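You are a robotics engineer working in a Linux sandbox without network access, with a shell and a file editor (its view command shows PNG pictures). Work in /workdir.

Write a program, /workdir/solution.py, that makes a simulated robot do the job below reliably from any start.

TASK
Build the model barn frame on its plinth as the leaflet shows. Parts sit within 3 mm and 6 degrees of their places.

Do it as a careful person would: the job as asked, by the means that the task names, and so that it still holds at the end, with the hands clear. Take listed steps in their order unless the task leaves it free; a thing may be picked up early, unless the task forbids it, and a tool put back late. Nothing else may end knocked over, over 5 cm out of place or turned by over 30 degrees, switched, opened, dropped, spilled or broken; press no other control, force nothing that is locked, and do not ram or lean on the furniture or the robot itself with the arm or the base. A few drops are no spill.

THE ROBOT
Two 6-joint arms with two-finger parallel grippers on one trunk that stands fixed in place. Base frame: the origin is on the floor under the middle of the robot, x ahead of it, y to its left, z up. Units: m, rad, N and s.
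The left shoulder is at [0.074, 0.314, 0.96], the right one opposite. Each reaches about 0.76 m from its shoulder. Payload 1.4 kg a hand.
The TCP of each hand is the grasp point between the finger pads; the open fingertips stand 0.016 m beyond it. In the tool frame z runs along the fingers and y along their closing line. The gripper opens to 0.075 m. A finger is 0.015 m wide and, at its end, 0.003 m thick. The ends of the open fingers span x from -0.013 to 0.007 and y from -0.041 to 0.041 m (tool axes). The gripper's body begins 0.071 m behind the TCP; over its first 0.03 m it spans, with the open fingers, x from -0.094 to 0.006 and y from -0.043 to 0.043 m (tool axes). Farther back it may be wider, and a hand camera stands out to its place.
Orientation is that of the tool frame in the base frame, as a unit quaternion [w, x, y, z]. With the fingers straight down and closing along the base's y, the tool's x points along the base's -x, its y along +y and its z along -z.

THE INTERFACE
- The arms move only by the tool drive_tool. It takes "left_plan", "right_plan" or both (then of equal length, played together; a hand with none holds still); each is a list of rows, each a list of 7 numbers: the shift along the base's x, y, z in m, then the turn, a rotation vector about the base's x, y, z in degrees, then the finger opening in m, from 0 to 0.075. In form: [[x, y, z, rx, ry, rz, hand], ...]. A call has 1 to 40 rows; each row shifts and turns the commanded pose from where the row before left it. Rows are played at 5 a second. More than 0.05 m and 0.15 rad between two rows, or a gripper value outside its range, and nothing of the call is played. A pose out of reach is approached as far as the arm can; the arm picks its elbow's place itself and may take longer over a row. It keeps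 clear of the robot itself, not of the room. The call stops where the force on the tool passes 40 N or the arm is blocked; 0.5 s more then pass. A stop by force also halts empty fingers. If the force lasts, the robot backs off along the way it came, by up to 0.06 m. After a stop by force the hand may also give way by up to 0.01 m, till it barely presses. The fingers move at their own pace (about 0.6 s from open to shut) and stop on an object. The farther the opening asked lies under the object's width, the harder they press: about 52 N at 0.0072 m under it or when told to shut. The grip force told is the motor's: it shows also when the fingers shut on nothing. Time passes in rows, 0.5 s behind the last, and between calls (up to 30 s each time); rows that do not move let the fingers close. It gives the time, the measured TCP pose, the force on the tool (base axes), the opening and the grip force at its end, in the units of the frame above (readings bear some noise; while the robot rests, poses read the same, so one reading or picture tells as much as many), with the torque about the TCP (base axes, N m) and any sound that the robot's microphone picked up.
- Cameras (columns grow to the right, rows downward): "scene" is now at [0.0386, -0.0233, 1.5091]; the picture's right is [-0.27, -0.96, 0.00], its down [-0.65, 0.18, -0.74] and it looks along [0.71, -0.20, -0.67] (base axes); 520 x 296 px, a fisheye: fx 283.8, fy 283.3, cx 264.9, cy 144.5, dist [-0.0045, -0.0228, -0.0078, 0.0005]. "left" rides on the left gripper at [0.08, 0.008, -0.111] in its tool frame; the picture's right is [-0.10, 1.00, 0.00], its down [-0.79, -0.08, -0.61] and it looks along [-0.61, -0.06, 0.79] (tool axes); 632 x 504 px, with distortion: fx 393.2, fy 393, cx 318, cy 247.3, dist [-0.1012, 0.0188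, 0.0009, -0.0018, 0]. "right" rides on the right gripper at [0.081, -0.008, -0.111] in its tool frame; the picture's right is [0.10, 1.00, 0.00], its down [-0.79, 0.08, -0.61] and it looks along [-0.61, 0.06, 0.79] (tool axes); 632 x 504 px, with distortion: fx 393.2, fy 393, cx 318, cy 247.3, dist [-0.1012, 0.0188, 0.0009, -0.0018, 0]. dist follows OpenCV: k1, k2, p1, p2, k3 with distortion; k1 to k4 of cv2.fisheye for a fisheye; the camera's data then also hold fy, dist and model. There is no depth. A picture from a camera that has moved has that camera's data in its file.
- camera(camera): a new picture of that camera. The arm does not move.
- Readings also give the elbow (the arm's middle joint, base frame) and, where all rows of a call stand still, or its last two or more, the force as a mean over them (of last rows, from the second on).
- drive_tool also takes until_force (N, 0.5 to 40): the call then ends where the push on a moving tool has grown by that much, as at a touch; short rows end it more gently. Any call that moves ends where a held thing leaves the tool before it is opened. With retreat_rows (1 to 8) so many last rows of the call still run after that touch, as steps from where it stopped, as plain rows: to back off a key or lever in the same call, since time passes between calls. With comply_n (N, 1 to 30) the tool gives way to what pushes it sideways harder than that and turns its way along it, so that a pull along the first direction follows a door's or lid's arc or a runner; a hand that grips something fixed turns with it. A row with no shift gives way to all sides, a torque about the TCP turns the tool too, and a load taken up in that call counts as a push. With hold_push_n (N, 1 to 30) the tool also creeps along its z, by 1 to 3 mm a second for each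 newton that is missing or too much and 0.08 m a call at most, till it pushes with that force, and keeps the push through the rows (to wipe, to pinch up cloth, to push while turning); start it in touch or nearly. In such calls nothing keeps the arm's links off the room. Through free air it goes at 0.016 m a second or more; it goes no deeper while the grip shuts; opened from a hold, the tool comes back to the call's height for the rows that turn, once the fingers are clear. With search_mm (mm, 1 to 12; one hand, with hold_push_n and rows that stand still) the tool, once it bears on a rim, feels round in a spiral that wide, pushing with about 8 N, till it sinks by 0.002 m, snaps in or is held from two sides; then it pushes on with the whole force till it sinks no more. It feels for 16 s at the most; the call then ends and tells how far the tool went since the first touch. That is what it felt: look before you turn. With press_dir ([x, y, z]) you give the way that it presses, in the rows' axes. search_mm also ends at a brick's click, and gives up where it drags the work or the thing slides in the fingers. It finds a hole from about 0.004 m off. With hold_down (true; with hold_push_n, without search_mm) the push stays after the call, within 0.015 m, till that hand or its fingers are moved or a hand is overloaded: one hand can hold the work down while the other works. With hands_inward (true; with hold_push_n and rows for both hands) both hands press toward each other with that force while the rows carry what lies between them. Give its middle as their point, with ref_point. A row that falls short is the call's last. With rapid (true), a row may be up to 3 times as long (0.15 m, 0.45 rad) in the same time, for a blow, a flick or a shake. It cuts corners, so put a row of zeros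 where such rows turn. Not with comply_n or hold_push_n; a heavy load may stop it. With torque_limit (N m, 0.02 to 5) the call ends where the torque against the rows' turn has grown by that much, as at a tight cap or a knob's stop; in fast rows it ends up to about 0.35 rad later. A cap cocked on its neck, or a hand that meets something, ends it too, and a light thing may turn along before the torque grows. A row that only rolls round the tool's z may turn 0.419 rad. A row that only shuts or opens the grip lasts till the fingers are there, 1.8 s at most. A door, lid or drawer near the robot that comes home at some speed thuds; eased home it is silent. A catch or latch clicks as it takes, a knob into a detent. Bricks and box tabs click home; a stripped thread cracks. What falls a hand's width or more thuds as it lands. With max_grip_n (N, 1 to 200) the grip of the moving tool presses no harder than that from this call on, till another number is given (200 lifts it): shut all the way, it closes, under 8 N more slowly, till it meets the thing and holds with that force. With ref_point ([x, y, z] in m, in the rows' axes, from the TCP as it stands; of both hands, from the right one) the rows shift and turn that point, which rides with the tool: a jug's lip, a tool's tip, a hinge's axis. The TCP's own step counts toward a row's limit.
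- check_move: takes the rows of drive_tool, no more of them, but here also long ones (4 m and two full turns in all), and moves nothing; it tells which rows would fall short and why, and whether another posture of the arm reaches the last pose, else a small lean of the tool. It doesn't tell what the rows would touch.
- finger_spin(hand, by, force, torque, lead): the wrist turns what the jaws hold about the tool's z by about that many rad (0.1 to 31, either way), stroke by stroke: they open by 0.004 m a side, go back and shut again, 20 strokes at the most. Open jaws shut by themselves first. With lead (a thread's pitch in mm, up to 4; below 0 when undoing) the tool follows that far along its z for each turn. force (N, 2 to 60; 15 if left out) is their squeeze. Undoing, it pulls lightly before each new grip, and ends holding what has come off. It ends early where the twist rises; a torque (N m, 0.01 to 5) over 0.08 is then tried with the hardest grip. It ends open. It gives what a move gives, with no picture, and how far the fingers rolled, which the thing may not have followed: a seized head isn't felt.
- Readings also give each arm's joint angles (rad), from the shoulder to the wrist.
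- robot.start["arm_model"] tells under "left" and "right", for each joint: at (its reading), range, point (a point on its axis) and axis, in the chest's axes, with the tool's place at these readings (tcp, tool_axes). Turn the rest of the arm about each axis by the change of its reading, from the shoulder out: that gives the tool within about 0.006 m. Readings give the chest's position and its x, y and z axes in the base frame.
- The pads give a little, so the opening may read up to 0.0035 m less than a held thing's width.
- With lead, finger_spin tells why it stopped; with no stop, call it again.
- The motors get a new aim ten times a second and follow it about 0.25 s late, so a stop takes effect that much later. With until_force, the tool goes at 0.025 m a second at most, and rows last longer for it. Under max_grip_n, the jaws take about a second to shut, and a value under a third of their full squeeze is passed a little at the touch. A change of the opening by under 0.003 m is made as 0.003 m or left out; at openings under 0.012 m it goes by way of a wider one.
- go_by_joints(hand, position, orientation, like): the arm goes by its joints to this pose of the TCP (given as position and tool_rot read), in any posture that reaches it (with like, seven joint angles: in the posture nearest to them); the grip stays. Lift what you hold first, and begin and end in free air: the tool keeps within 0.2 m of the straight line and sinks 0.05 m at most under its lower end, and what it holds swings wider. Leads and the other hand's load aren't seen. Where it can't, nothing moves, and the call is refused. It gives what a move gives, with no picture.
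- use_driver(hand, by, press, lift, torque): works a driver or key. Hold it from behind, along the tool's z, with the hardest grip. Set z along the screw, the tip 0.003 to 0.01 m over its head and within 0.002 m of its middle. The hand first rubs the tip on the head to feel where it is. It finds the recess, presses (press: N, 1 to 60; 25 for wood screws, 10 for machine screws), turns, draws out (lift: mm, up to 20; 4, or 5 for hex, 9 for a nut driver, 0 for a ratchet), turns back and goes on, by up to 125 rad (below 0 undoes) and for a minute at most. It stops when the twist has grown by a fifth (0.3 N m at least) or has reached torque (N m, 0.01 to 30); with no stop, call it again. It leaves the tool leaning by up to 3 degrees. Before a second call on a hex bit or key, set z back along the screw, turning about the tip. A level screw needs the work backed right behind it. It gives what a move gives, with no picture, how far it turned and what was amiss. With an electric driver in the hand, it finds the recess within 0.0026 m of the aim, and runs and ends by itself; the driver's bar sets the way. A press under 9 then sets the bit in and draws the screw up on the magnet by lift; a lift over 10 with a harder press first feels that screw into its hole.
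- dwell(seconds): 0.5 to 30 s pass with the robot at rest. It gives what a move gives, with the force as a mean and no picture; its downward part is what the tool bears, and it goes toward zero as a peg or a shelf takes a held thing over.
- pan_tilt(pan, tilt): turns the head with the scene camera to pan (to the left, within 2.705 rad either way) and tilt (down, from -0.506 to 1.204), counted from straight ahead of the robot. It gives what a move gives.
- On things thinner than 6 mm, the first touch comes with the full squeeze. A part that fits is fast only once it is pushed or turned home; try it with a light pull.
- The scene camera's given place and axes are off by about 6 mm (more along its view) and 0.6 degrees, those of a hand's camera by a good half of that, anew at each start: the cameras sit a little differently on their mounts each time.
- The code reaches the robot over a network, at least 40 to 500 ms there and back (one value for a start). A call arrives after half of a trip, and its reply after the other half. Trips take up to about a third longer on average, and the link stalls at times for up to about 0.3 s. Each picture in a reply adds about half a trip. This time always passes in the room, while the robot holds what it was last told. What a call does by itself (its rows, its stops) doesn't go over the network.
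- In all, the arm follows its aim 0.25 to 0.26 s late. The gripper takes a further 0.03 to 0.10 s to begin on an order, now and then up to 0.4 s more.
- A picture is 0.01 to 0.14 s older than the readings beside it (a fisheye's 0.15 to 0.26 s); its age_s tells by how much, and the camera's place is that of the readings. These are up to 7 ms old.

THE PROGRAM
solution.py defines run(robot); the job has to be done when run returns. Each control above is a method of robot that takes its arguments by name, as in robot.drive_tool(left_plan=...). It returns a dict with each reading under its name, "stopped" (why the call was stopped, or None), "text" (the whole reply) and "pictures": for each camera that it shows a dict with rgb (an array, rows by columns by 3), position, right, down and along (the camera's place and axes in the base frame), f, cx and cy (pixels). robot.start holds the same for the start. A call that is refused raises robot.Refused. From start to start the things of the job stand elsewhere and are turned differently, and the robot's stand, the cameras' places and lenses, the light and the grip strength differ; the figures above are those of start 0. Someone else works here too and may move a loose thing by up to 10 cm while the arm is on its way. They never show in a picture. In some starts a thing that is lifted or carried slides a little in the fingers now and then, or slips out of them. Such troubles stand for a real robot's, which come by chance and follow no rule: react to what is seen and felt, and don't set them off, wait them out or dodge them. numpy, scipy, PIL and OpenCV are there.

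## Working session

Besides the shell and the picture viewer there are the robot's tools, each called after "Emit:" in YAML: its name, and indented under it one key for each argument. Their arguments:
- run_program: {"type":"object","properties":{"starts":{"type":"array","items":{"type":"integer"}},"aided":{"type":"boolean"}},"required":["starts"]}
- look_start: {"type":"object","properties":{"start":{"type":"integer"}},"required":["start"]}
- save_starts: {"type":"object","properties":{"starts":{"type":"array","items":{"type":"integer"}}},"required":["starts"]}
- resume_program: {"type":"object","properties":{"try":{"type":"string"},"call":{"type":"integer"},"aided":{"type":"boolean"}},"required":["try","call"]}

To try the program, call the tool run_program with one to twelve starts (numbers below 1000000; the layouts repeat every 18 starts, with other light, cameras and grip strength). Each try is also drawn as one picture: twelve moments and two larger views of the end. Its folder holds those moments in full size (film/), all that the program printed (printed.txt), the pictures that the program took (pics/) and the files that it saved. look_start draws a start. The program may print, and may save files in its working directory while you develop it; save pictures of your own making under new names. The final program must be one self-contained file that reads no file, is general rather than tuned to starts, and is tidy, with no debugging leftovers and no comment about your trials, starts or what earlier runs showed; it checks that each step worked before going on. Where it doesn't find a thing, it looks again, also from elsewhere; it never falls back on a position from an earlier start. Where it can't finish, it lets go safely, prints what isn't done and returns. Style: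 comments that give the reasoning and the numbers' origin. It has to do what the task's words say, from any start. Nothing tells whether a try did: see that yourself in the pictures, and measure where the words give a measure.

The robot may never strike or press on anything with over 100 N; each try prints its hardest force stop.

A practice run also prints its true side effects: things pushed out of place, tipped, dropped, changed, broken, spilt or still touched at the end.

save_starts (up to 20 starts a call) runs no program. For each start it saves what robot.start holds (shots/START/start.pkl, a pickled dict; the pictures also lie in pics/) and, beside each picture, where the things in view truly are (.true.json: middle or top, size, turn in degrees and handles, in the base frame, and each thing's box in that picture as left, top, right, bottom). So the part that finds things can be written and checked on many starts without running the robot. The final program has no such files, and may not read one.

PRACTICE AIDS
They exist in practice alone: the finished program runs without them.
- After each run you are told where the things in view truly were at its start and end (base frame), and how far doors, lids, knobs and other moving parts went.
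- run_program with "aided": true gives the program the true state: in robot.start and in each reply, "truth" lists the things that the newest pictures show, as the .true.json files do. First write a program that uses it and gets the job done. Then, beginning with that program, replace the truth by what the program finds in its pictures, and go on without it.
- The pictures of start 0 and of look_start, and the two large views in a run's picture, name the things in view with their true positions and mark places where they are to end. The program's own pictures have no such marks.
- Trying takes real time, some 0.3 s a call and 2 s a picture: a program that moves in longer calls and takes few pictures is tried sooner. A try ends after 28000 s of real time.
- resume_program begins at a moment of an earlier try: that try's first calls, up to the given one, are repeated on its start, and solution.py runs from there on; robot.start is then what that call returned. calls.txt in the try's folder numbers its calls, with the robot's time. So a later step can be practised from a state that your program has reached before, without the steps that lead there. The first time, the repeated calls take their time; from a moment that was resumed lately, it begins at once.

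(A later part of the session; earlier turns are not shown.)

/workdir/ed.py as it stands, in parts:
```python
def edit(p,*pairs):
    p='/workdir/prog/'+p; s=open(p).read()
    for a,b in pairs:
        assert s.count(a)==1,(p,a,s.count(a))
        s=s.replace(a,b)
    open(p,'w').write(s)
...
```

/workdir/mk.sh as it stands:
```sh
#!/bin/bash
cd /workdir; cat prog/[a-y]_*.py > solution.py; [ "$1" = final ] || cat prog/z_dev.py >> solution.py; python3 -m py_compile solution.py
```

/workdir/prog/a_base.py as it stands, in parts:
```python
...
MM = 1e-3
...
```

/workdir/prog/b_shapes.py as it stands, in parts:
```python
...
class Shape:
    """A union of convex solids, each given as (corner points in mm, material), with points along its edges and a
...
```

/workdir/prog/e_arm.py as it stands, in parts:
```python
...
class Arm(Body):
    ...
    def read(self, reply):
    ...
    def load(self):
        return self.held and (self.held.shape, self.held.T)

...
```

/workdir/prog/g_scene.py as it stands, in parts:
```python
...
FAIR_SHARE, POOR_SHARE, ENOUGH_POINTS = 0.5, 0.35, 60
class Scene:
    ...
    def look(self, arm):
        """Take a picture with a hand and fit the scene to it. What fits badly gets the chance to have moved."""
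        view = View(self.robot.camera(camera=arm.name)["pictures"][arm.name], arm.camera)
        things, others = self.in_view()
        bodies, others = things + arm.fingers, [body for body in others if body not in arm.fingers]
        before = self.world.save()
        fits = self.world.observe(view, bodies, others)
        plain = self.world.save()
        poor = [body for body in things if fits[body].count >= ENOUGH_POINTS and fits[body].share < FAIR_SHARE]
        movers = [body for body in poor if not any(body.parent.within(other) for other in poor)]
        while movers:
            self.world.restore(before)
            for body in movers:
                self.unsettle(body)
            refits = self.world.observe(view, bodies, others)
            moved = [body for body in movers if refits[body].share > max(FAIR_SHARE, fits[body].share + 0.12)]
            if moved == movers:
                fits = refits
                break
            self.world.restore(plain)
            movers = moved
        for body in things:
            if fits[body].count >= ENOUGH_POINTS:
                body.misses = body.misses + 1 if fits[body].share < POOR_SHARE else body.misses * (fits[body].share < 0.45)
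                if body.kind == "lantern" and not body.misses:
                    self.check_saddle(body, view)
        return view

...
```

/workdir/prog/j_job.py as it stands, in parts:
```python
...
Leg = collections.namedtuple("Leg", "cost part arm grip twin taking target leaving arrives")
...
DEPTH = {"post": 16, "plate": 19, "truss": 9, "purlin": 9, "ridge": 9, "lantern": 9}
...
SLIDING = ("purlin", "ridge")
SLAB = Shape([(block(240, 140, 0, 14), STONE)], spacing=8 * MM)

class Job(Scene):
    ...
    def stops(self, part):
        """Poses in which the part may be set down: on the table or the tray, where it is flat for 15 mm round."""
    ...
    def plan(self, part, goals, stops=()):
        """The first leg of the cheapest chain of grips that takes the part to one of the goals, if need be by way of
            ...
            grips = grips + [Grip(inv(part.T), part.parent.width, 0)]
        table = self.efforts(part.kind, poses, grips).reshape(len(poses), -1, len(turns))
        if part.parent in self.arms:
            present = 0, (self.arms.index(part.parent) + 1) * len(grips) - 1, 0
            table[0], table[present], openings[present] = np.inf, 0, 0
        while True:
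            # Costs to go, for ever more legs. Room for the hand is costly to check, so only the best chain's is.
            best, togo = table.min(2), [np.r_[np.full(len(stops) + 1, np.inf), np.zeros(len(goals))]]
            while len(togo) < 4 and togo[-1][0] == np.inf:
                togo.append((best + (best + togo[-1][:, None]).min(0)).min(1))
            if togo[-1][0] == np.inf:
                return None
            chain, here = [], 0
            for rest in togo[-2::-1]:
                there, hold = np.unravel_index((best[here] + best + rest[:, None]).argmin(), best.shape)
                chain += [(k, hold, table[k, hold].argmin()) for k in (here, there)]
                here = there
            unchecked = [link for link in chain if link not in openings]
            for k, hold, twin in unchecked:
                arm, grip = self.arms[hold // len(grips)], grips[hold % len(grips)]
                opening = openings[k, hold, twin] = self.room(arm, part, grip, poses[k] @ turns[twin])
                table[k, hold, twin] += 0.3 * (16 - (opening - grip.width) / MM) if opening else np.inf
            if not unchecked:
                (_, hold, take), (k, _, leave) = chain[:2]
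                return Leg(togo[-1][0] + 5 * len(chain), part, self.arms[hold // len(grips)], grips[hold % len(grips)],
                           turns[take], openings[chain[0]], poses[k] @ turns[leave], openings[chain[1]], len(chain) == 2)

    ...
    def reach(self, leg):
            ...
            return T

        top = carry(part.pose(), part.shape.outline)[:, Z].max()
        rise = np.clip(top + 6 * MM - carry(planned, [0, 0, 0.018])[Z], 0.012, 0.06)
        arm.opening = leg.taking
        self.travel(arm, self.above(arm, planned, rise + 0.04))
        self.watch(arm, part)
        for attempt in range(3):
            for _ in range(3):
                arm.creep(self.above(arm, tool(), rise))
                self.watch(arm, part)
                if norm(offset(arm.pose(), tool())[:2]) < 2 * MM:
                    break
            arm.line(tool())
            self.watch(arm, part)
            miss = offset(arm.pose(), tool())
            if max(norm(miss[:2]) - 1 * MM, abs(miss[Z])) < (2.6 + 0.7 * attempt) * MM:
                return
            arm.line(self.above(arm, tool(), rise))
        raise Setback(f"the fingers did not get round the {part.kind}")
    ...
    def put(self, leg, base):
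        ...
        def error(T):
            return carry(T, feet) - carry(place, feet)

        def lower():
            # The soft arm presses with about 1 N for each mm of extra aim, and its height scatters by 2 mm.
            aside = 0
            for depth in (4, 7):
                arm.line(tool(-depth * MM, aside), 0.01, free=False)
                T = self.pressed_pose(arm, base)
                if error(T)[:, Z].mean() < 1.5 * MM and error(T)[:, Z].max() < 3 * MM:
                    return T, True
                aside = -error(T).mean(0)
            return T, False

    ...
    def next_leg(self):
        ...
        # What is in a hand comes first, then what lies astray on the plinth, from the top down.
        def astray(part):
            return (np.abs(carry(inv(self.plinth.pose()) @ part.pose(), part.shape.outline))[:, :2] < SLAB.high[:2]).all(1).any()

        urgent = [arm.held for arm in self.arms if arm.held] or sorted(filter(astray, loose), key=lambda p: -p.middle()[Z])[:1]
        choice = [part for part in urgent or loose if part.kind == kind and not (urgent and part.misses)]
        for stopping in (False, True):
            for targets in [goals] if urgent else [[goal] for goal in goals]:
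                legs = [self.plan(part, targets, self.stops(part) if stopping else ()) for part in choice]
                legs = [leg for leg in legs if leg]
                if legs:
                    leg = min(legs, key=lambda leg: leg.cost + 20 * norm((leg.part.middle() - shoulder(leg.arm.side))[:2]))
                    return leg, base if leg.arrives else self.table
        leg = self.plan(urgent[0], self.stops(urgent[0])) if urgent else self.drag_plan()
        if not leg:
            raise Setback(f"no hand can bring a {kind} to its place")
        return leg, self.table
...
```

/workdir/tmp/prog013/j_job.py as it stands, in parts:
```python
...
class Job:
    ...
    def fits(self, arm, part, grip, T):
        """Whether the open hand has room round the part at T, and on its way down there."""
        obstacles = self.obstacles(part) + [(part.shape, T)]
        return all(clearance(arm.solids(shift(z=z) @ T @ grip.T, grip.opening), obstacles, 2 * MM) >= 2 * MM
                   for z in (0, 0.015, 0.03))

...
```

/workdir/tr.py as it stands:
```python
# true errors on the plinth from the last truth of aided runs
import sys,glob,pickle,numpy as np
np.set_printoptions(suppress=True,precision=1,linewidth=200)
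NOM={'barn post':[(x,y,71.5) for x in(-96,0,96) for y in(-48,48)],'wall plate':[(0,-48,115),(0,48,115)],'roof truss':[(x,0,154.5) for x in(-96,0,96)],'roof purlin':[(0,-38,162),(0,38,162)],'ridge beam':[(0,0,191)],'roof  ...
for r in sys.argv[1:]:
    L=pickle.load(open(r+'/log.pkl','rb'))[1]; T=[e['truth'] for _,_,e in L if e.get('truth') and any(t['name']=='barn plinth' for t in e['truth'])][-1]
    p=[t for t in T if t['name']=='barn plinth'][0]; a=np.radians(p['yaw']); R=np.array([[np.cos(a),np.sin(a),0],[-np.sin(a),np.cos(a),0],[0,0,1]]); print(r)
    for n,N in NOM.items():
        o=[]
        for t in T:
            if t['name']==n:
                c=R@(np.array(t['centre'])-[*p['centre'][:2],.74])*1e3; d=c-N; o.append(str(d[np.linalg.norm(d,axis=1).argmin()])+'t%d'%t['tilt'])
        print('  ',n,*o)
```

```bash
cd /workdir; cat ed.py; python3 - <<'E'
exec(open('ed.py').read())
edit('j_job.py',
("""            while len(togo) < 4 and togo[-1][0] == np.inf:
                togo.append((best + (best + togo[-1][:, None]).min(0)).min(1))
""","""            for _ in range(3):
                togo.append(LEG_COST + (best + (best + togo[-1][:, None]).min(0)).min(1))
            del togo[np.argmin([costs[0] for costs in togo]) + 1:]
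"""),
("return Leg(togo[-1][0] + 5 * len(chain), part,","return Leg(togo[-1][0], part,"),
("SLAB = Shape(","LEG_COST = 10\nSLAB = Shape("),
("""            aside = 0
            for depth in (4, 7):
""","""            # The picture tells a held part's height to 2 mm, while a part that is caught stands high by its whole depth.
            aside = 0
            for depth, slack in ((4, 1.5), (7, min(0.35 * DEPTH[part.kind], 4.5))):
"""),
("if error(T)[:, Z].mean() < 1.5 * MM and error(T)[:, Z].max() < 3 * MM:","if max(error(T)[:, Z].mean(), error(T)[:, Z].max() - 1.5 * MM) < slack * MM:"),
("legs = [self.plan(part, targets, self.stops(part) if stopping else ()) for part in choice]","legs = [self.plan(part, targets, self.stops(part) if stopping or self.tries[part] > 1 else ())\n                        for part in choice]"),
)
edit('g_scene.py',
("poor = [body for body in things if fits[body].count >= ENOUGH_POINTS and fits[body].share < FAIR_SHARE]",
 "poor = [body for body in things\n                if fits[body].count >= ENOUGH_POINTS and (fits[body].share < FAIR_SHARE or body.parent in self.arms)]"),
("What fits badly gets the chance to have moved.","What is held or fits badly may have moved."))
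E
./mk.sh; python3 - <<'E'
import pickle,numpy as np
for r in ['012_start9','012_start17','016_start1']:
    L=pickle.load(open('/workdir/runs/%s/log.pkl'%r,'rb'))[1]
    for i,(n,kw,e) in enumerate(L):
        if e.get('stopped'):
            h='left' if 'left_plan' in kw else 'right'; print(r,i+1,e['stopped'][:60],e[h+'_position'])
            for j in range(i-5,i+1): print('    ',L[j][0],len(L[j][1].get(h+'_plan',[])),L[j][2].get(h+'_position'),L[j][2].get('time_s'))
E
```

```text
def edit(p,*pairs):
    p='/workdir/prog/'+p; s=open(p).read()
    for a,b in pairs:
        assert s.count(a)==1,(p,a,s.count(a))
        s=s.replace(a,b)
    open(p,'w').write(s)
def between(p,a,b,new):
    p='/workdir/prog/'+p; s=open(p).read(); i=s.index(a); j=s.index(b,i) if b else len(s)
    open(p,'w').write(s[:i]+new+s[j:])
012_start9 302 stopped in row 7 (left hand): the held thing left the tool;  [0.5554, 0.2533, 0.8526]
     drive_tool 9 [0.5548, 0.2538, 0.8408] 607.6
     camera 0 None None
     drive_tool 7 [0.5537, 0.2539, 0.8256] 610.0
     camera 0 None None
     drive_tool 5 [0.5538, 0.2536, 0.8256] 612.9
     drive_tool 12 [0.5554, 0.2533, 0.8526] 615.3
012_start17 312 stopped in row 38 (left hand): the held thing left the tool; [0.3703, 0.0902, 1.0359]
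     drive_tool 6 [0.556, 0.3772, 0.8271] 614.1
     camera 0 None None
     drive_tool 5 [0.5556, 0.3762, 0.8266] 617.3
     drive_tool 12 [0.5558, 0.3767, 0.8634] 620.3
     camera 0 None None
     drive_tool 40 [0.3703, 0.0902, 1.0359] 630.0
016_start1 185 stopped in row 8 (right hand): the held thing left the tool; [0.4332, -0.2075, 0.8004]
     drive_tool 9 [0.4338, -0.2082, 0.7898] 406.9
     camera 0 None None
     drive_tool 5 [0.4338, -0.2082, 0.7744] 408.8
     camera 0 None None
     drive_tool 5 [0.4324, -0.2078, 0.7725] 411.6
     drive_tool 11 [0.4332, -0.2075, 0.8004] 414.2
```

Emit:
run_program:
  starts: [17,25,33,6,7,11,15,5]
  aided: true

```text
start 17: the program ran to its end; ended at 1096 s after 462 calls; force stops 0; side effects: none; picture: runs/017_start17/film.png
truly, at the start (base frame, m): barn plinth middle [0.453, 0.13, 0.755], turned 27.0 degrees; barn post middle [0.33, 0.421, 0.805], turned -88.0 degrees; barn post middle [0.332, 0.366, 0.805], turned -88.0 degrees; barn post middle [0.334, 0.311, 0.805], turned -88.0 degrees; barn post middle [0.378, 0.423, 0.805], turned -88.0 degrees; barn post middle [0.38, 0.368, 0.805], turned -88.0 degrees; barn post middle [0.382, 0.313, 0.805], turned -88.0 degrees; wall plate middle [0.464, -0.062, 0.762], turned -6.0 degrees; wall plate middle [0.459, -0.106, 0.762], turned -6.0 degrees; roof truss middle [0.444, 0.37, 0.782], turned -88.0 degrees; roof truss middle [0.499, 0.373, 0.782], turned -88.0 degrees; roof truss middle [0.554, 0.375, 0.782], turned -88.0 degrees; roof purlin middle [0.454, -0.148, 0.765], turned -6.0 degrees; roof purlin middle [0.45, -0.188, 0.765], turned -6.0 degrees; ridge beam middle [0.502, -0.24, 0.764], turned 170.0 degrees; roof lantern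 middle [0.383, -0.283, 0.772], turned -101.0 degrees
truly, at the end (base frame, m): barn plinth middle [0.339, 0.11, 0.755], turned 87.0 degrees; barn post middle [0.286, 0.017, 0.811], turned 177.0 degrees; barn post middle [0.387, 0.107, 0.811], turned 87.0 degrees; barn post middle [0.382, 0.012, 0.811], turned 177.0 degrees; barn post middle [0.297, 0.209, 0.811], turned 87.0 degrees; barn post middle [0.291, 0.113, 0.811], turned 87.0 degrees; barn post middle [0.393, 0.203, 0.811], turned -93.0 degrees; wall plate middle [0.387, 0.107, 0.855], turned -93.0 degrees; wall plate middle [0.291, 0.113, 0.855], turned 87.0 degrees; roof truss middle [0.334, 0.015, 0.894], turned 177.0 degrees; roof truss middle [0.339, 0.11, 0.894], turned 177.0 degrees; roof truss middle [0.345, 0.206, 0.894], turned 177.0 degrees; roof purlin middle [0.302, 0.112, 0.902], turned 87.0 degrees; roof purlin middle [0.377, 0.109, 0.902], turned 87.0 degrees; ridge beam middle [0.34, 0.111, 0.931], turned -93.0 degrees; roof lantern middle [0.34, 0.111, 0.957], turned -93.0 degrees
!STOP 191 stopped in row 11 (right hand): the held thing left the tool; the commanded pose is now the measured
Setback: the right arm stopped: stopped in row 11 (right hand): the held thing left the tool; the commanded po
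!at 191
!verified 199 plate [ 455.7 -102.4  756.6] yaw -7 up [0. 0. 1.] (3.7s)
The frame is built.
calls 462 pics 165 legs 17 cpu 120

start 25: the program ran to its end; ended at 1085 s after 434 calls; force stops 0; side effects: none; picture: runs/017_start25/film.png
truly, at the start (base frame, m): barn plinth middle [0.61, 0.012, 0.755], turned -89.0 degrees; barn post middle [0.437, 0.32, 0.805], turned -94.0 degrees; barn post middle [0.433, 0.265, 0.805], turned -94.0 degrees; barn post middle [0.428, 0.211, 0.805], turned -94.0 degrees; barn post middle [0.485, 0.317, 0.805], turned -94.0 degrees; barn post middle [0.481, 0.262, 0.805], turned -94.0 degrees; barn post middle [0.476, 0.207, 0.805], turned -94.0 degrees; wall plate middle [0.547, -0.167, 0.762], turned 1.0 degrees; wall plate middle [0.548, -0.211, 0.762], turned 1.0 degrees; roof truss middle [0.544, 0.257, 0.782], turned -94.0 degrees; roof truss middle [0.599, 0.252, 0.782], turned -94.0 degrees; roof truss middle [0.654, 0.248, 0.782], turned -94.0 degrees; roof purlin middle [0.548, -0.253, 0.765], turned 1.0 degrees; roof purlin middle [0.549, -0.293, 0.765], turned 1.0 degrees; ridge beam middle [0.549, -0.334, 0.768], turned 1.0 degrees; roof lantern middle [0.475, -0.438, 0.754], turned 1.0 degrees
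truly, at the end (base frame, m): barn plinth middle [0.447, -0.006, 0.755], turned -88.0 degrees; barn post middle [0.496, -0.005, 0.811], turned -89.0 degrees; barn post middle [0.498, -0.101, 0.811], turned -179.0 degrees; barn post middle [0.402, -0.103, 0.811], turned -179.0 degrees; barn post middle [0.4, -0.007, 0.811], turned -89.0 degrees; barn post middle [0.493, 0.091, 0.811], turned -88.0 degrees; barn post middle [0.397, 0.088, 0.811], turned 91.0 degrees; wall plate middle [0.4, -0.008, 0.855], turned 92.0 degrees; wall plate middle [0.496, -0.005, 0.855], turned 91.0 degrees; roof truss middle [0.45, -0.103, 0.894], turned -178.0 degrees; roof truss middle [0.448, -0.006, 0.894], turned -179.0 degrees; roof truss middle [0.445, 0.09, 0.894], turned -179.0 degrees; roof purlin middle [0.41, -0.008, 0.902], turned 92.0 degrees; roof purlin middle [0.486, -0.006, 0.902], turned 91.0 degrees; ridge beam middle [0.448, -0.007, 0.931], turned 92.0 degrees; roof lantern middle [0.448, -0.006, 0.957], turned 92.0 degrees
The frame is built.
calls 434 pics 160 legs 16 cpu 107

start 33: the program ran to its end; ended at 1051 s after 486 calls; force stops 0; side effects: none; picture: runs/017_start33/film.png
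truly, at the start (base frame, m): barn plinth middle [0.508, 0.06, 0.755], turned 172.0 degrees; barn post middle [0.39, 0.365, 0.805], turned -94.0 degrees; barn post middle [0.386, 0.31, 0.805], turned -94.0 degrees; barn post middle [0.381, 0.255, 0.805], turned -94.0 degrees; barn post middle [0.438, 0.362, 0.805], turned -94.0 degrees; barn post middle [0.434, 0.307, 0.805], turned -94.0 degrees; barn post middle [0.429, 0.252, 0.805], turned -94.0 degrees; wall plate middle [0.478, -0.115, 0.762], turned 5.0 degrees; wall plate middle [0.482, -0.159, 0.762], turned 5.0 degrees; roof truss middle [0.497, 0.302, 0.782], turned -94.0 degrees; roof truss middle [0.552, 0.298, 0.782], turned -94.0 degrees; roof truss middle [0.607, 0.294, 0.782], turned -94.0 degrees; roof purlin middle [0.477, -0.19, 0.765], turned -177.0 degrees; roof purlin middle [0.49, -0.24, 0.765], turned 5.0 degrees; ridge beam middle [0.494, -0.281, 0.768], turned 5.0 degrees; roof lantern middle [0.419, -0.388, 0.754], turned 14.0 degrees
truly, at the end (base frame, m): barn plinth middle [0.377, 0.033, 0.755], turned 89.0 degrees; barn post middle [0.328, -0.063, 0.811], turned 179.0 degrees; barn post middle [0.425, 0.033, 0.811], turned -91.0 degrees; barn post middle [0.424, -0.064, 0.811], turned -91.0 degrees; barn post middle [0.33, 0.13, 0.811], turned -91.0 degrees; barn post middle [0.329, 0.034, 0.811], turned -91.0 degrees; barn post middle [0.426, 0.129, 0.811], turned -91.0 degrees; wall plate middle [0.329, 0.034, 0.855], turned 89.0 degrees; wall plate middle [0.426, 0.032, 0.855], turned 89.0 degrees; roof truss middle [0.376, -0.063, 0.894], turned 179.0 degrees; roof truss middle [0.377, 0.034, 0.894], turned 179.0 degrees; roof truss middle [0.378, 0.13, 0.894], turned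 179.0 degrees; roof purlin middle [0.415, 0.031, 0.902], turned -91.0 degrees; roof purlin middle [0.339, 0.033, 0.902], turned 89.0 degrees; ridge beam middle [0.377, 0.033, 0.931], turned 90.0 degrees; roof lantern middle [0.377, 0.034, 0.957], turned 89.0 degrees
Setback: the plate does not go home
!at 291
The frame is built.
calls 486 pics 178 legs 17 cpu 128

start 6: the program ran to its end; ended at 1145 s after 496 calls; force stops 0; side effects: none; picture: runs/017_start6/film.png
truly, at the start (base frame, m): barn plinth middle [0.573, -0.042, 0.755], turned -92.0 degrees; barn post middle [0.428, 0.265, 0.805], turned -90.0 degrees; barn post middle [0.428, 0.21, 0.805], turned -90.0 degrees; barn post middle [0.428, 0.155, 0.805], turned -90.0 degrees; barn post middle [0.476, 0.265, 0.805], turned -90.0 degrees; barn post middle [0.476, 0.21, 0.805], turned -90.0 degrees; barn post middle [0.476, 0.155, 0.805], turned -90.0 degrees; wall plate middle [0.54, -0.214, 0.762], turned 0.0 degrees; wall plate middle [0.54, -0.258, 0.762], turned 0.0 degrees; roof truss middle [0.54, 0.21, 0.782], turned -90.0 degrees; roof truss middle [0.595, 0.21, 0.782], turned -90.0 degrees; roof truss middle [0.65, 0.21, 0.782], turned -90.0 degrees; roof purlin middle [0.54, -0.3, 0.765], turned 0.0 degrees; roof purlin middle [0.54, -0.34, 0.765], turned 0.0 degrees; ridge beam middle [0.54, -0.381, 0.768], turned 0.0 degrees; roof lantern middle [0.509, -0.49, 0.754], turned 163.0 degrees
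truly, at the end (base frame, m): barn plinth middle [0.449, -0.047, 0.755], turned -85.0 degrees; barn post middle [0.504, -0.139, 0.811], turned -176.0 degrees; barn post middle [0.409, -0.146, 0.811], turned -175.0 degrees; barn post middle [0.497, -0.043, 0.811], turned -86.0 degrees; barn post middle [0.401, -0.051, 0.811], turned -176.0 degrees; barn post middle [0.394, 0.045, 0.811], turned 5.0 degrees; wall plate middle [0.401, -0.051, 0.855], turned 95.0 degrees; wall plate middle [0.497, -0.043, 0.855], turned 95.0 degrees; roof truss middle [0.457, -0.142, 0.894], turned -176.0 degrees; roof truss middle [0.449, -0.046, 0.894], turned -175.0 degrees; roof truss middle [0.442, 0.05, 0.894], turned -175.0 degrees; roof purlin middle [0.487, -0.045, 0.902], turned 95.0 degrees; roof purlin middle [0.411, -0.049, 0.902], turned 95.0 degrees; ridge beam middle [0.45, -0.047, 0.931], turned 95.0 degrees; roof lantern middle [0.45, -0.047, 0.957], turned -85.0 degrees; beam board middle [0.54, -0.325, 0.748], turned -90.0 degrees
The frame is built.
calls 496 pics 183 legs 16 cpu 128

start 7: the program ran to its end; ended at 1245 s after 525 calls; force stops 0; side effects: none; picture: runs/017_start7/film.png
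truly, at the start (base frame, m): barn plinth middle [0.61, 0.012, 0.755], turned -89.0 degrees; barn post middle [0.437, 0.32, 0.805], turned -94.0 degrees; barn post middle [0.433, 0.265, 0.805], turned -94.0 degrees; barn post middle [0.428, 0.211, 0.805], turned -94.0 degrees; barn post middle [0.485, 0.317, 0.805], turned -94.0 degrees; barn post middle [0.481, 0.262, 0.805], turned -94.0 degrees; barn post middle [0.476, 0.207, 0.805], turned -94.0 degrees; wall plate middle [0.547, -0.167, 0.762], turned 1.0 degrees; wall plate middle [0.548, -0.211, 0.762], turned 1.0 degrees; roof truss middle [0.544, 0.257, 0.782], turned -94.0 degrees; roof truss middle [0.599, 0.252, 0.782], turned -94.0 degrees; roof truss middle [0.654, 0.248, 0.782], turned -94.0 degrees; roof purlin middle [0.548, -0.253, 0.765], turned 1.0 degrees; roof purlin middle [0.549, -0.293, 0.765], turned 1.0 degrees; ridge beam middle [0.549, -0.334, 0.768], turned 1.0 degrees; roof lantern middle [0.475, -0.438, 0.754], turned 1.0 degrees
truly, at the end (base frame, m): barn plinth middle [0.451, -0.002, 0.755], turned -88.0 degrees; barn post middle [0.499, 0.0, 0.811], turned -88.0 degrees; barn post middle [0.503, -0.096, 0.811], turned -178.0 degrees; barn post middle [0.407, -0.1, 0.811], turned -178.0 degrees; barn post middle [0.403, -0.004, 0.811], turned -88.0 degrees; barn post middle [0.495, 0.096, 0.811], turned -88.0 degrees; barn post middle [0.399, 0.092, 0.811], turned 92.0 degrees; wall plate middle [0.403, -0.004, 0.855], turned 92.0 degrees; wall plate middle [0.499, 0.0, 0.855], turned 92.0 degrees; roof truss middle [0.455, -0.098, 0.894], turned -178.0 degrees; roof truss middle [0.451, -0.002, 0.894], turned -178.0 degrees; roof truss middle [0.448, 0.095, 0.894],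 turned -178.0 degrees; roof purlin middle [0.413, 0.01, 0.902], turned 92.0 degrees; roof purlin middle [0.489, 0.0, 0.902], turned 92.0 degrees; ridge beam middle [0.452, -0.002, 0.931], turned 92.0 degrees; roof lantern middle [0.452, -0.002, 0.957], turned 92.0 degrees
The frame is built.
calls 525 pics 193 legs 17 cpu 133

start 11: the program ran to its end; ended at 226 s after 53 calls; force stops 0; side effects: none; picture: runs/017_start11/film.png
truly, at the start (base frame, m): barn plinth middle [0.487, 0.061, 0.755], turned -83.0 degrees; barn post middle [0.328, 0.365, 0.805], turned -90.0 degrees; barn post middle [0.328, 0.31, 0.805], turned -90.0 degrees; barn post middle [0.328, 0.255, 0.805], turned -90.0 degrees; barn post middle [0.376, 0.365, 0.805], turned -90.0 degrees; barn post middle [0.376, 0.31, 0.805], turned -90.0 degrees; barn post middle [0.376, 0.255, 0.805], turned -90.0 degrees; wall plate middle [0.44, -0.114, 0.762], turned 0.0 degrees; wall plate middle [0.44, -0.158, 0.762], turned 0.0 degrees; roof truss middle [0.44, 0.31, 0.782], turned -90.0 degrees; roof truss middle [0.495, 0.31, 0.782], turned -90.0 degrees; roof truss middle [0.55, 0.31, 0.782], turned -90.0 degrees; roof purlin middle [0.44, -0.2, 0.765], turned 0.0 degrees; roof purlin middle [0.44, -0.24, 0.765], turned 0.0 degrees; ridge beam middle [0.489, -0.312, 0.759], turned 22.0 degrees; roof lantern middle [0.306, -0.389, 0.754], turned 76.0 degrees
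truly, at the end (base frame, m): barn plinth middle [0.487, 0.061, 0.755], turned -83.0 degrees; barn post middle [0.328, 0.365, 0.805], turned -90.0 degrees; barn post middle [0.328, 0.31, 0.805], turned -90.0 degrees; barn post middle [0.328, 0.255, 0.805], turned -90.0 degrees; barn post middle [0.376, 0.365, 0.805], turned -90.0 degrees; barn post middle [0.376, 0.31, 0.805], turned -90.0 degrees; barn post middle [0.376, 0.255, 0.805], turned -90.0 degrees; wall plate middle [0.44, -0.114, 0.762], turned 0.0 degrees; wall plate middle [0.44, -0.158, 0.762], turned 0.0 degrees; roof truss middle [0.44, 0.31, 0.782], turned -90.0 degrees; roof truss middle [0.495, 0.31, 0.782], turned -90.0 degrees; roof truss middle [0.55, 0.31, 0.782], turned -90.0 degrees; roof purlin middle [0.44, -0.2, 0.765], turned 0.0 degrees; roof purlin middle [0.44, -0.24, 0.765], turned 0.0 degrees; ridge beam middle [0.489, -0.312, 0.759], turned 22.0 degrees; roof lantern middle [0.306, -0.389, 0.754], turned 76.0 degrees
Looking again: the right arm stopped: out of reach
Looking again: the right arm stopped: out of reach
Looking again: the right arm stopped: out of reach
Not finished: the parts cannot all be found. Not in place: 6 x post, 2 x plate, 3 x truss, 2 x purlin, 1 x rid
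calls 53 pics 21 legs 0 cpu 57

start 15: the program ran to its end; ended at 1087 s after 459 calls; force stops 0; side effects: none; picture: runs/017_start15/film.png
truly, at the start (base frame, m): barn plinth middle [0.508, 0.06, 0.755], turned 172.0 degrees; barn post middle [0.39, 0.365, 0.805], turned -94.0 degrees; barn post middle [0.386, 0.31, 0.805], turned -94.0 degrees; barn post middle [0.381, 0.256, 0.805], turned -94.0 degrees; barn post middle [0.438, 0.362, 0.805], turned -94.0 degrees; barn post middle [0.433, 0.307, 0.805], turned -94.0 degrees; barn post middle [0.429, 0.252, 0.805], turned -94.0 degrees; wall plate middle [0.478, -0.115, 0.762], turned 5.0 degrees; wall plate middle [0.482, -0.158, 0.762], turned 5.0 degrees; roof truss middle [0.497, 0.302, 0.782], turned -94.0 degrees; roof truss middle [0.552, 0.298, 0.782], turned -94.0 degrees; roof truss middle [0.607, 0.294, 0.782], turned -94.0 degrees; roof purlin middle [0.477, -0.19, 0.765], turned -177.0 degrees; roof purlin middle [0.49, -0.24, 0.765], turned 5.0 degrees; ridge beam middle [0.494, -0.281, 0.768], turned 5.0 degrees; roof lantern middle [0.419, -0.388, 0.754], turned 14.0 degrees
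truly, at the end (base frame, m): barn plinth middle [0.391, 0.048, 0.755], turned 89.0 degrees; barn post middle [0.342, -0.047, 0.811], turned 179.0 degrees; barn post middle [0.439, 0.048, 0.811], turned -91.0 degrees; barn post middle [0.438, -0.048, 0.811], turned -91.0 degrees; barn post middle [0.344, 0.145, 0.811], turned -91.0 degrees; barn post middle [0.343, 0.049, 0.811], turned -91.0 degrees; barn post middle [0.44, 0.144, 0.811], turned -91.0 degrees; wall plate middle [0.343, 0.049, 0.855], turned 89.0 degrees; wall plate middle [0.439, 0.048, 0.855], turned 90.0 degrees; roof truss middle [0.39, -0.047, 0.894], turned 180.0 degrees; roof truss middle [0.391, 0.049, 0.894], turned 179.0 degrees; roof truss middle [0.392, 0.145, 0.894], turned 179.0 degrees; roof purlin middle [0.429, 0.049, 0.902], turned -90.0 degrees; roof purlin middle [0.353, 0.048, 0.902], turned 90.0 degrees; ridge beam middle [0.391, 0.048, 0.931], turned 89.0 degrees; roof lantern middle [0.391, 0.049, 0.957], turned 89.0 degrees
The frame is built.
calls 459 pics 165 legs 16 cpu 116

start 5: the program ran to its end; ended at 1311 s after 545 calls; force stops 0; side effects: none; picture: runs/017_start5/film.png
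truly, at the start (base frame, m): barn plinth middle [0.508, 0.025, 0.755], turned 147.0 degrees; barn post middle [0.378, 0.315, 0.805], turned -90.0 degrees; barn post middle [0.378, 0.26, 0.805], turned -90.0 degrees; barn post middle [0.378, 0.205, 0.805], turned -90.0 degrees; barn post middle [0.426, 0.315, 0.805], turned -90.0 degrees; barn post middle [0.426, 0.26, 0.805], turned -90.0 degrees; barn post middle [0.426, 0.205, 0.805], turned -90.0 degrees; wall plate middle [0.49, -0.164, 0.762], turned 0.0 degrees; wall plate middle [0.49, -0.208, 0.762], turned 0.0 degrees; roof truss middle [0.49, 0.26, 0.782], turned -90.0 degrees; roof truss middle [0.545, 0.26, 0.782], turned -90.0 degrees; roof truss middle [0.6, 0.26, 0.782], turned -90.0 degrees; roof purlin middle [0.49, -0.25, 0.765], turned 0.0 degrees; roof purlin middle [0.49, -0.29, 0.765], turned 0.0 degrees; ridge beam middle [0.49, -0.331, 0.768], turned 0.0 degrees; roof lantern middle [0.372, -0.436, 0.754], turned 149.0 degrees
truly, at the end (base frame, m): barn plinth middle [0.398, 0.014, 0.755], turned 89.0 degrees; barn post middle [0.445, -0.083, 0.811], turned -91.0 degrees; barn post middle [0.446, 0.013, 0.811], turned -91.0 degrees; barn post middle [0.349, -0.082, 0.811], turned 179.0 degrees; barn post middle [0.447, 0.109, 0.811], turned 89.0 degrees; barn post middle [0.35, 0.014, 0.811], turned -90.0 degrees; barn post middle [0.351, 0.11, 0.811], turned -91.0 degrees; wall plate middle [0.35, 0.014, 0.855], turned 90.0 degrees; wall plate middle [0.447, 0.013, 0.855], turned 89.0 degrees; roof truss middle [0.398, -0.082, 0.894], turned 179.0 degrees; roof truss middle [0.398, 0.014, 0.894], turned 179.0 degrees; roof truss middle [0.399, 0.11, 0.894], turned 179.0 degrees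; roof purlin middle [0.36, 0.032, 0.902], turned 90.0 degrees; roof purlin middle [0.436, 0.016, 0.902], turned 90.0 degrees; ridge beam middle [0.398, 0.012, 0.931], turned 89.0 degrees; roof lantern middle [0.399, 0.012, 0.957], turned -91.0 degrees
The frame is built.
calls 545 pics 197 legs 17 cpu 136
```

```bash
cd /workdir; python3 tr.py runs/017_*
```

```text
runs/017_start11
   barn post [-225.1  -72.8   -6.5]t0 [-170.5  -79.5   -6.5]t0 [-115.9  -86.2   -6.5]t0 [-219.3  -25.1   -6.5]t0 [-164.7  -31.8   -6.5]t0 [-110.1  -38.5   -6.5]t0
   wall plate [168. -20. -93.]t0 [211.6 -25.3 -93. ]t0
   roof truss [-156.9  -16.3 -112.5]t0 [-150.2   38.3 -112.5]t0 [-143.5   92.9 -112.5]t0
   roof purlin [ 253.3  -40.5 -137. ]t0 [ 293.   -45.3 -137. ]t0
   ridge beam [ 370.5  -43.5 -172. ]t0
   roof lantern [ 424.6 -234.5 -203.5]t87
runs/017_start15
   barn post [ 0.2 -0.7 -0.5]t0 [ 0.8  0.  -0.5]t0 [ 0.8 -0.7 -0.5]t0 [ 0.2  0.7 -0.5]t0 [ 0.2  0.  -0.5]t0 [ 0.8  0.7 -0.5]t0
   wall plate [ 0.2  0.  -0. ]t0 [ 0.8  0.  -0. ]t0
   roof truss [ 1.  -0.7 -0.5]t0 [ 1.   0.  -0.5]t0 [ 1.   0.7 -0.5]t0
   roof purlin [1.7 0.  0. ]t0 [-0.7 -0.   0. ]t0
   ridge beam [0. 0. 0.]t0
   roof lantern [ 1.   0.  -0.5]t0
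runs/017_start17
   barn post [ 0.4  0.1 -0.5]t0 [-0.5 -0.1 -0.5]t0 [ 0.4 -0.1 -0.5]t0 [ 0.7 -0.9 -0.5]t0 [ 0.5  0.1 -0.5]t0 [-0.3 -1.1 -0.5]t0
   wall plate [-0.5 -0.1 -0. ]t0 [ 0.5  0.1 -0. ]t0
   roof truss [ 0.9  0.  -0.5]t0 [ 0.   0.  -0.5]t0 [ 0.2 -1.  -0.5]t0
   roof purlin [ 0.1 -0.9  0. ]t0 [ 1. -0.  0.]t0
   ridge beam [ 1.1 -0.9  0. ]t0
   roof lantern [ 1.1 -0.9 -0.5]t0
runs/017_start25
   barn post [ 0.7  1.  -0.5]t0 [ 0.7 -0.3 -0.5]t0 [-0.6 -0.4 -0.5]t0 [-0.6  1.  -0.5]t0 [ 0.7  1.4 -0.5]t0 [ 0.3  1.3 -0.5]t0
   wall plate [ 0.4  1.  -0. ]t0 [ 0.7  1.  -0. ]t0
   roof truss [ 1.  -0.4 -0.5]t0 [ 0.   1.  -0.5]t0 [-0.   1.4 -0.5]t0
   roof purlin [0.7 1.  0. ]t0 [1.4 1.  0. ]t0
   ridge beam [1. 1. 0.]t0
   roof lantern [ 0.   1.  -0.5]t0
runs/017_start33
   barn post [-0.8 -0.7 -0.5]t0 [ 0.8  0.  -0.5]t0 [-0.2 -0.7 -0.5]t0 [ 0.2  0.7 -0.5]t0 [ 0.2  0.  -0.5]t0 [ 0.8  0.7 -0.5]t0
   wall plate [ 0.2  0.  -0. ]t0 [-0.1 -1.  -0. ]t0
   roof truss [-0.  -0.7 -0.5]t0 [ 1.   0.  -0.5]t0 [ 1.   0.7 -0.5]t0
   roof purlin [-1.3 -0.   0. ]t0 [-0.7 -0.   0. ]t0
   ridge beam [0. 0. 0.]t0
   roof lantern [ 1.   0.  -0.5]t0
runs/017_start5
   barn post [-0.2 -0.7 -0.5]t0 [-0.2 -0.  -0.5]t0 [-0.8 -0.7 -0.5]t0 [-0.2  0.7 -0.5]t0 [-0.8 -0.  -0.5]t0 [-0.8  0.7 -0.5]t0
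   wall plate [-0.8 -0.  -0. ]t0 [-0.1 -1.  -0. ]t0
   roof truss [ 0.  -1.7 -0.5]t0 [ 0.   0.  -0.5]t0 [ 0.   0.7 -0.5]t0
   roof purlin [17.3  0.3  0. ]t0 [2.7 0.  0. ]t0
   ridge beam [-2. -0.  0.]t0
   roof lantern [-2.  -1.  -0.5]t0
runs/017_start6
   barn post [ 0.4 -1.2 -0.5]t0 [-0.9 -0.5 -0.5]t0 [ 0.2  0.2 -0.5]t0 [-0.1  0.6 -0.5]t0 [-0.2 -0.2 -0.5]t0 [-0.4  1.2 -0.5]t0
   wall plate [-0.2 -0.2 -0. ]t0 [ 0.2  0.2 -0. ]t0
   roof truss [-0.7 -0.3 -0.5]t0 [-1.   0.1 -0.5]t0 [-1.2  1.5 -0.5]t0
   roof purlin [1.3 0.  0. ]t0 [-1.3 -0.   0. ]t0
   ridge beam [0.1 1.  0. ]t0
   roof lantern [ 0.1  1.  -0.5]t0
runs/017_start7
   barn post [-0.3  0.  -0.5]t0 [-0.2  0.7 -0.5]t0 [ 0.4  0.6 -0.5]t0 [ 0.3 -0.  -0.5]t0 [-0.4 -0.6 -0.5]t0 [ 0.2 -0.7 -0.5]t0
   wall plate [ 0.3 -0.  -0. ]t0 [-0.3  0.  -0. ]t0
   roof truss [ 0.1  0.6 -0.5]t0 [ 0.   0.  -0.5]t0 [-1.   0.4 -0.5]t0
   roof purlin [-13.3   0.4   0. ]t0 [-0.7  0.   0. ]t0
   ridge beam [0. 1. 0.]t0
   roof lantern [ 0.   1.  -0.5]t0
```

```bash
cd /workdir; sed -n '/LEG purlin/,$p' runs/017_start5/log.txt | cut -c1-185 | grep -v ' reach ' | head -70
```

```text
LEG purlin right cost 12.3 pitch 30 open 16/16 to [439.1  15.5 893.6] yaw 90 up [0. 0. 1.]  (0.0s)
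348 r  pick  d[ 0.2 -0.   0. ] slip[-0.   0.1  0.2][ 0.2 -0.4 -0. ] purlin:108/0.74 low 
350 r  put   d[ 1.3 -1.5  0.3] err[-1.3  0.5 43.8][ 1.9 -0.6  0.6] slip[ 0.1 -0.   2. ][ 0.1 -1.8 -0.1] purlin:106/0.78 low 
353 r  put   d[-0.2  0.7  0.1] err[ 2.1  0.3 14.5][-0.5 -0.2  0.3] slip[-0.7 -0.   0.3][ 0.2  0.1 -0.1] purlin:105/0.79 low 
356 r  put   d[ 0.6 -0.3  0.3] err[ 0.6  1.1 20.1][ 0.4 -0.7  0.1] slip[-0.5 -0.   0.3][ 0.1  0.1 -0.1] purlin:105/0.79 low 
359 r  put   d[ 0.5 -0.9 -0.4] err[ 0.4  0.4 17.3][-0.1 -0.7 -0. ] slip[-0.6 -0.1  0.3][ 0.4  0.1 -0.2] purlin:107/0.79 low 
361 rP put   d[-0.1  0.2  0. ] err[ 0.4  0.2 -0. ][ 0.2 -0.6 -0.1] roof[-0.2 -0.6 -0. ] slip[-0.2  0.  -0. ][0.  0.1 0. ] purlin:107/0.81 low 
364 r  put   d[ 0.5 -1.   0.2] SET[-0.   0.1 -0.3][ 0.  -0.3 -0. ] purlin:133/0.76 low 
366 r  inspe d[-0.5  0.1  0.4] purlin@1.9 low tray:147/0.77 plin:197/0.65 rack:750/0.77 post:68/0.62 post:80/0.60 trus:119/0.50 trus:344/0.73 trus:461/0.74 purl:303/0.78 plat:191/0.65 p
LEG purlin right cost 11.2 pitch 20 open 16/16 to [363.   16.  893.6] yaw 90 up [0. 0. 1.]  (0.0s)
376 r  pick  d[-0.5  0.8  0.1] slip[0.  0.2 0.4][ 0.4 -0.2  0.2] purlin:104/0.83 low 
378 r  put   d[ 0.5 -0.5 -0.2] err[-0.4  1.  43.5][0.2 0.2 0.6] slip[-0.  -0.   0.1][ 0.1 -0.1 -0. ] purlin:104/0.73 low 
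381 r  put   d[ 0.4 -0.1  0.4] err[-1.  -1.1 18.1][-7.3 -0.3  1.8] slip[ 2.2 -0.5 -2.4][-0.2  7.5 -1.4] purlin:115/0.80 low 
384 r  put   d[ 0.3 -0.9  0.2] err[-2.5 -5.7 18.4][-3.3  0.6 -0.1] slip[ 4.   0.2 -1.8][-0.4  2.9 -0. ] purlin:130/0.76 low 
387 r  put   d[-1.2  0.4 -0.1] err[-1.4 -5.8 18.8][-2.7  0.5 -0.3] slip[ 3.3  0.2 -3.6][-0.4  2.4  0.3] purlin:125/0.69 low 
390 r  put   d[-0.1 -0.6 -0.2] err[-1.5 -7.1 18.2][-2.6  0.8 -0.3] slip[ 4.3  0.1 -5.3][-0.5  2.3  0.3] purlin:123/0.69 low 
392 rP put   d[-3.1  0.7 -0.6] err[-0.5 -2.5  6.2][-2.3 -0.8 -0.5] roof[-0.9  0.  -0. ] slip[-2.   0.  -6.3][1.4 2.3 0.3] purlin:107/0.82 low 
394 rP put   d[-2.   1.2 -0.8] err[0.  0.2 4.7][-6.7 -0.3  0.5] roof[-2.6  0.2  0.1] slip[-4.  -0.2 -7. ][ 0.3  6.5 -0.2] purlin:112/0.60 low 
398 r  put   d[ 0.8 -0.8  0.1] err[ 2.7 -1.1 20.6][-3.3 -1.5 -0.6] slip[-2.8 -0.2 -6.9][1.5 3.5 0.1] purlin:105/0.86 low 
401 r  put   d[ 0.  -0.3 -0.8] err[ 1.3 -3.3 11.9][-0.1  0.1  0.4] slip[ 1.3 -0.1 -1.2][ 0.1 -0.  -0. ] purlin:103/0.88 low 
404 r  put   d[-0.2 -0.1  0.3] err[ 0.8 -0.8 14.9][ 0.1 -0.1 -0.1] slip[ 0.2 -0.  -0.2][ 0. -0.  0.] purlin:104/0.84 low 
407 r  put   d[ 0.3 -0.2  0. ] err[ 0.9  0.3 14.8][-0.   0.1 -0. ] slip[ 0.2 -0.  -0.2][ 0. -0.  0.] purlin:108/0.82 low 
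409 rP put   d[-0.   0.   0.1] err[ 0.1 -1.3  0.3][-0.3  0.2 -0.1] roof[-0.1 -0.3  0. ] slip[-0.2  0.  -0.3][-0.   0.2  0.1] purlin:102/0.81 low 
413 r  put   d[ 0.6 -0.2 -0.2] err[ 0.5 -0.4 15.9][-0.1  0.1 -0.2] slip[-0.2  0.1 -0.3][-0.   0.2  0.2] purlin:106/0.88 low 
416 r  put   d[ 0.1 -0.3  0.2] err[-0.3  1.2 14.3][-0.1  0.2 -0. ] slip[-0.  0.  0.][-0. -0.  0.] purlin:104/0.87 low 
418 rP put   d[-0.   0.3  0.3] err[-0.2  0.7 -0.5][-0.5  0.  -0.1] roof[-0.3  0.1  0. ] slip[-0.4  0.1 -0.5][0.  0.5 0.1] purlin:103/0.80 low 
421 r  put   d[ 0.2 -0.8  0.3] SET[-0.7  0.2 -0. ][-0.1 -0.   0.1] purlin:108/0.73 low 
423 r  inspe d[-1.2  1.2  0.3] purlin@-1.0 purlin@4.0 low tray:218/0.81 plin:351/0.68 rack:881/0.76 post:84/0.60 post:59/0.57 trus:187/0.54 trus:296/0.70 trus:320/0.72 purl:342/0.69 pur
LEG purlin left cost 12.4 pitch 30 open 16/16 to [438.9  15.5 893.6] yaw -90 up [-0. -0.  1.]  (0.0s)
440 l  pick  d[0.7 0.4 0.7] slip[ 0.1 -0.1 -0. ][-0.2  0.3  0.2] purlin:107/0.83 low 
442 l  put   d[-0.4 -0.3  0.7] err[ 1.8 -1.3 45.9][-0.1 -0.6  0.2] slip[ 0.1 -0.   0.1][-0.  0.  0.] purlin:107/0.81 low 
445 l  put   d[0.3 0.9 0.3] err[ 0.6  1.8 16.9][ 0.2 -0.3  0.2] slip[ 0. -0.  0.][-0.  0.  0.] purlin:106/0.68 low 
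448 l  put   d[0.3 0.3 1. ] err[-0.1  0.1 12.8][0.1 0.2 0.2] slip[ 0.  -0.1  0. ][-0.2  0.2 -0.1] purlin:106/0.84 low 
450 lP put   d[-0.5 -0.5  0.3] err[ 0.1  1.3 -0.9][ 0.8 -0.1  0.2] roof[0.3 0.  0. ] slip[-0.1 -0.  -0.6][-0.2  0.8  0. ] purlin:105/0.72 low 
454 l  put   d[0.2 0.1 0. ] err[ 1.1  0.3 16.5][ 0.4 -0.1  0. ] slip[ 0.2 -0.1 -0.7][-0.1  0.8 -0.1] purlin:107/0.86 low 
457 l  put   d[0.3 0.5 0.4] err[-0.3 -1.3 13.6][ 0.2 -0.2 -0. ] slip[ 0.1  0.  -0. ][-0.1 -0.   0. ] purlin:107/0.86 low 
459 lP put   d[-0.2  0.3  0.3] err[ 0.1  0.6 -0.8][ 0.8 -0.2  0.1] roof[ 0.3 -0.2 -0. ] slip[ 0.2 -0.  -0.6][-0.2  0.7  0. ] purlin:110/0.73 low 
462 l  put   d[0.5 0.6 0.3] SET[-0.6  0.1 -0.3][0.1 0.3 0. ] purlin:137/0.73 low 
464 l  inspe d[-0.1 -0.9  1.4] purlin@-0.9 purlin@-2.4 low tray:408/0.78 plin:112/0.66 rack:234/0.78 trus:382/0.71 trus:290/0.69 trus:127/0.74 purl:256/0.62 purl:309/0.79 ridg:265/0.79 
LEG ridge right cost 12.1 pitch 30 open 16/16 to [400.9  15.9 919.6] yaw 90 up [0. 0. 1.]  (0.0s)
481 r  pick  d[0.2 0.8 0.4] slip[ 2.1 -0.1 -4.2][-1.2  0.6  0.8] ridge:129/0.78 low 
483 r  put   d[ 0.6 -0.5  0.8] err[ 1.3  5.1 41.4][ 0.4 -1.9 -0.1] slip[-2.9 -0.   4.8][ 1.8 -0.8 -0.9] ridge:122/0.81 low 
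486 r  put   d[-0.3 -0.3 -0.2] err[-2.  -0.2 13.2][-0.7 -0.2  0.1] slip[-0.1 -0.1  0.2][ 0.2 -0.1 -0.1] ridge:122/0.79 low 
489 r  put   d[ 0.4 -0.5  0.4] err[ 1.9  0.3 15.3][ 0.3 -0.2  0.1] slip[-0.1  0.1  0.2][-0.2 -0.   0.1] ridge:124/0.75 low 
492 r  put   d[ 0.4 -0.3  0.4] err[-1.1  0.7 15.3][ 0.2  0.  -0. ] slip[-0.1  0.1  0.1][-0.1 -0.   0.1] ridge:124/0.80 low 
495 r  put   d[-0.2 -0.2 -0.3] err[ 0.1  0.4 15. ][ 0.   0.3 -0. ] slip[-0.1  0.   0.1][-0.1 -0.   0. ] ridge:124/0.81 low 
497 rP put   d[ 0.1 -0.1  0.7] err[ 0.2 -0.5  0.2][0.4 0.  0. ] roof[-0.7 -0.7  0.1] slip[-0.1  0.   0.2][-0.1 -0.1  0. ] ridge:122/0.82 low 
500 r  put   d[ 0.3 -0.5 -0.2] SET[ 0.8  0.3 -0.2][-0.1  0.2  0. ] ridge:140/0.74 low 
502 r  inspe d[-0.6  0.1 -0.2] purlin@-0.9 purlin@-2.4 ridge@1.1 low tray:191/0.80 plin:203/0.61 rack:799/0.75 post:48/0.54 trus:82/0.52 trus:212/0.76 trus:276/0.75 purl:306/0.75 ridg:3
LEG lantern right cost 13.5 pitch 45 open 16/16 to [401.4  14.8 932.4] yaw -90 up [0. 0. 1.]  (0.0s)
519 r  pick  d[-0.1 -1.1  0.1] slip[ 0.5  0.3 -0.2][-0.3 -0.2  0.3] lantern:179/0.70 low 
522 r  put   d[-0.6  1.3 -0.1] err[-4.5  2.2 46.6][ 0.1 -0.3  0.8] slip[-0.2 -0.   0.1][ 0.  -0.3  0. ] lantern:179/0.65 low 
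525 r  put   d[-0.5  1.3 -0.6] err[-2.2  2.6 11.8][0.  0.7 0.6] slip[ 0. -0. -0.][-0. -0. -0.] lantern:179/0.64 low 
528 r  put   d[-0.4  0.5  0.4] err[-1.6  4.7 17.5][ 0.7 -0.1  0.3] slip[ 0. -0. -0.][-0. -0.  0.] lantern:179/0.65 low 
531 r  put   d[-0.5  0.7 -0. ] err[-1.3  1.5 15.7][0.1 0.4 0.3] slip[ 0. -0. -0.][ 0. -0.  0.] lantern:179/0.64 low 
534 r  put   d[-0.9  1.  -0.7] err[-0.8  1.2 16.2][ 0.2 -0.1  0.1] slip[ 0. -0. -0.][ 0. -0.  0.] lantern:179/0.65 low 
536 rP put   d[0.1 0.5 1. ] err[-0.  -0.7  0.3][ 0.3  0.1 -0. ] roof[ 0.1  0.4 -0. ] slip[ 0.1 -0.1 -0.1][0.1 0.  0. ] lantern:179/0.66 low 
539 r  put   d[-1.3  1.8  0.1] SET[-0.3 -0.7 -0.1][ 0.5 -0.1  0.2] lantern:211/0.70 low 
541 r  inspe d[-0.8 -0.5 -0.4] purlin@-1.0 purlin@-2.5 ridge@1.1 low tray:107/0.79 plin:302/0.71 rack:372/0.73 post:61/0.66 post:71/0.50 post:50/0.62 post:52/0.52 trus:93/0.70 trus:273/
544 l  inspe d[0.3 0.2 1.8] purlin@-0.9 purlin@-2.6 ridge@1.1 low tray:223/0.75 plin:333/0.57 post:49/0.54 trus:230/0.76 trus:249/0.62 trus:83/0.75 purl:221/0.64 purl:174/0.66 ridg:265/
The frame is built.
```

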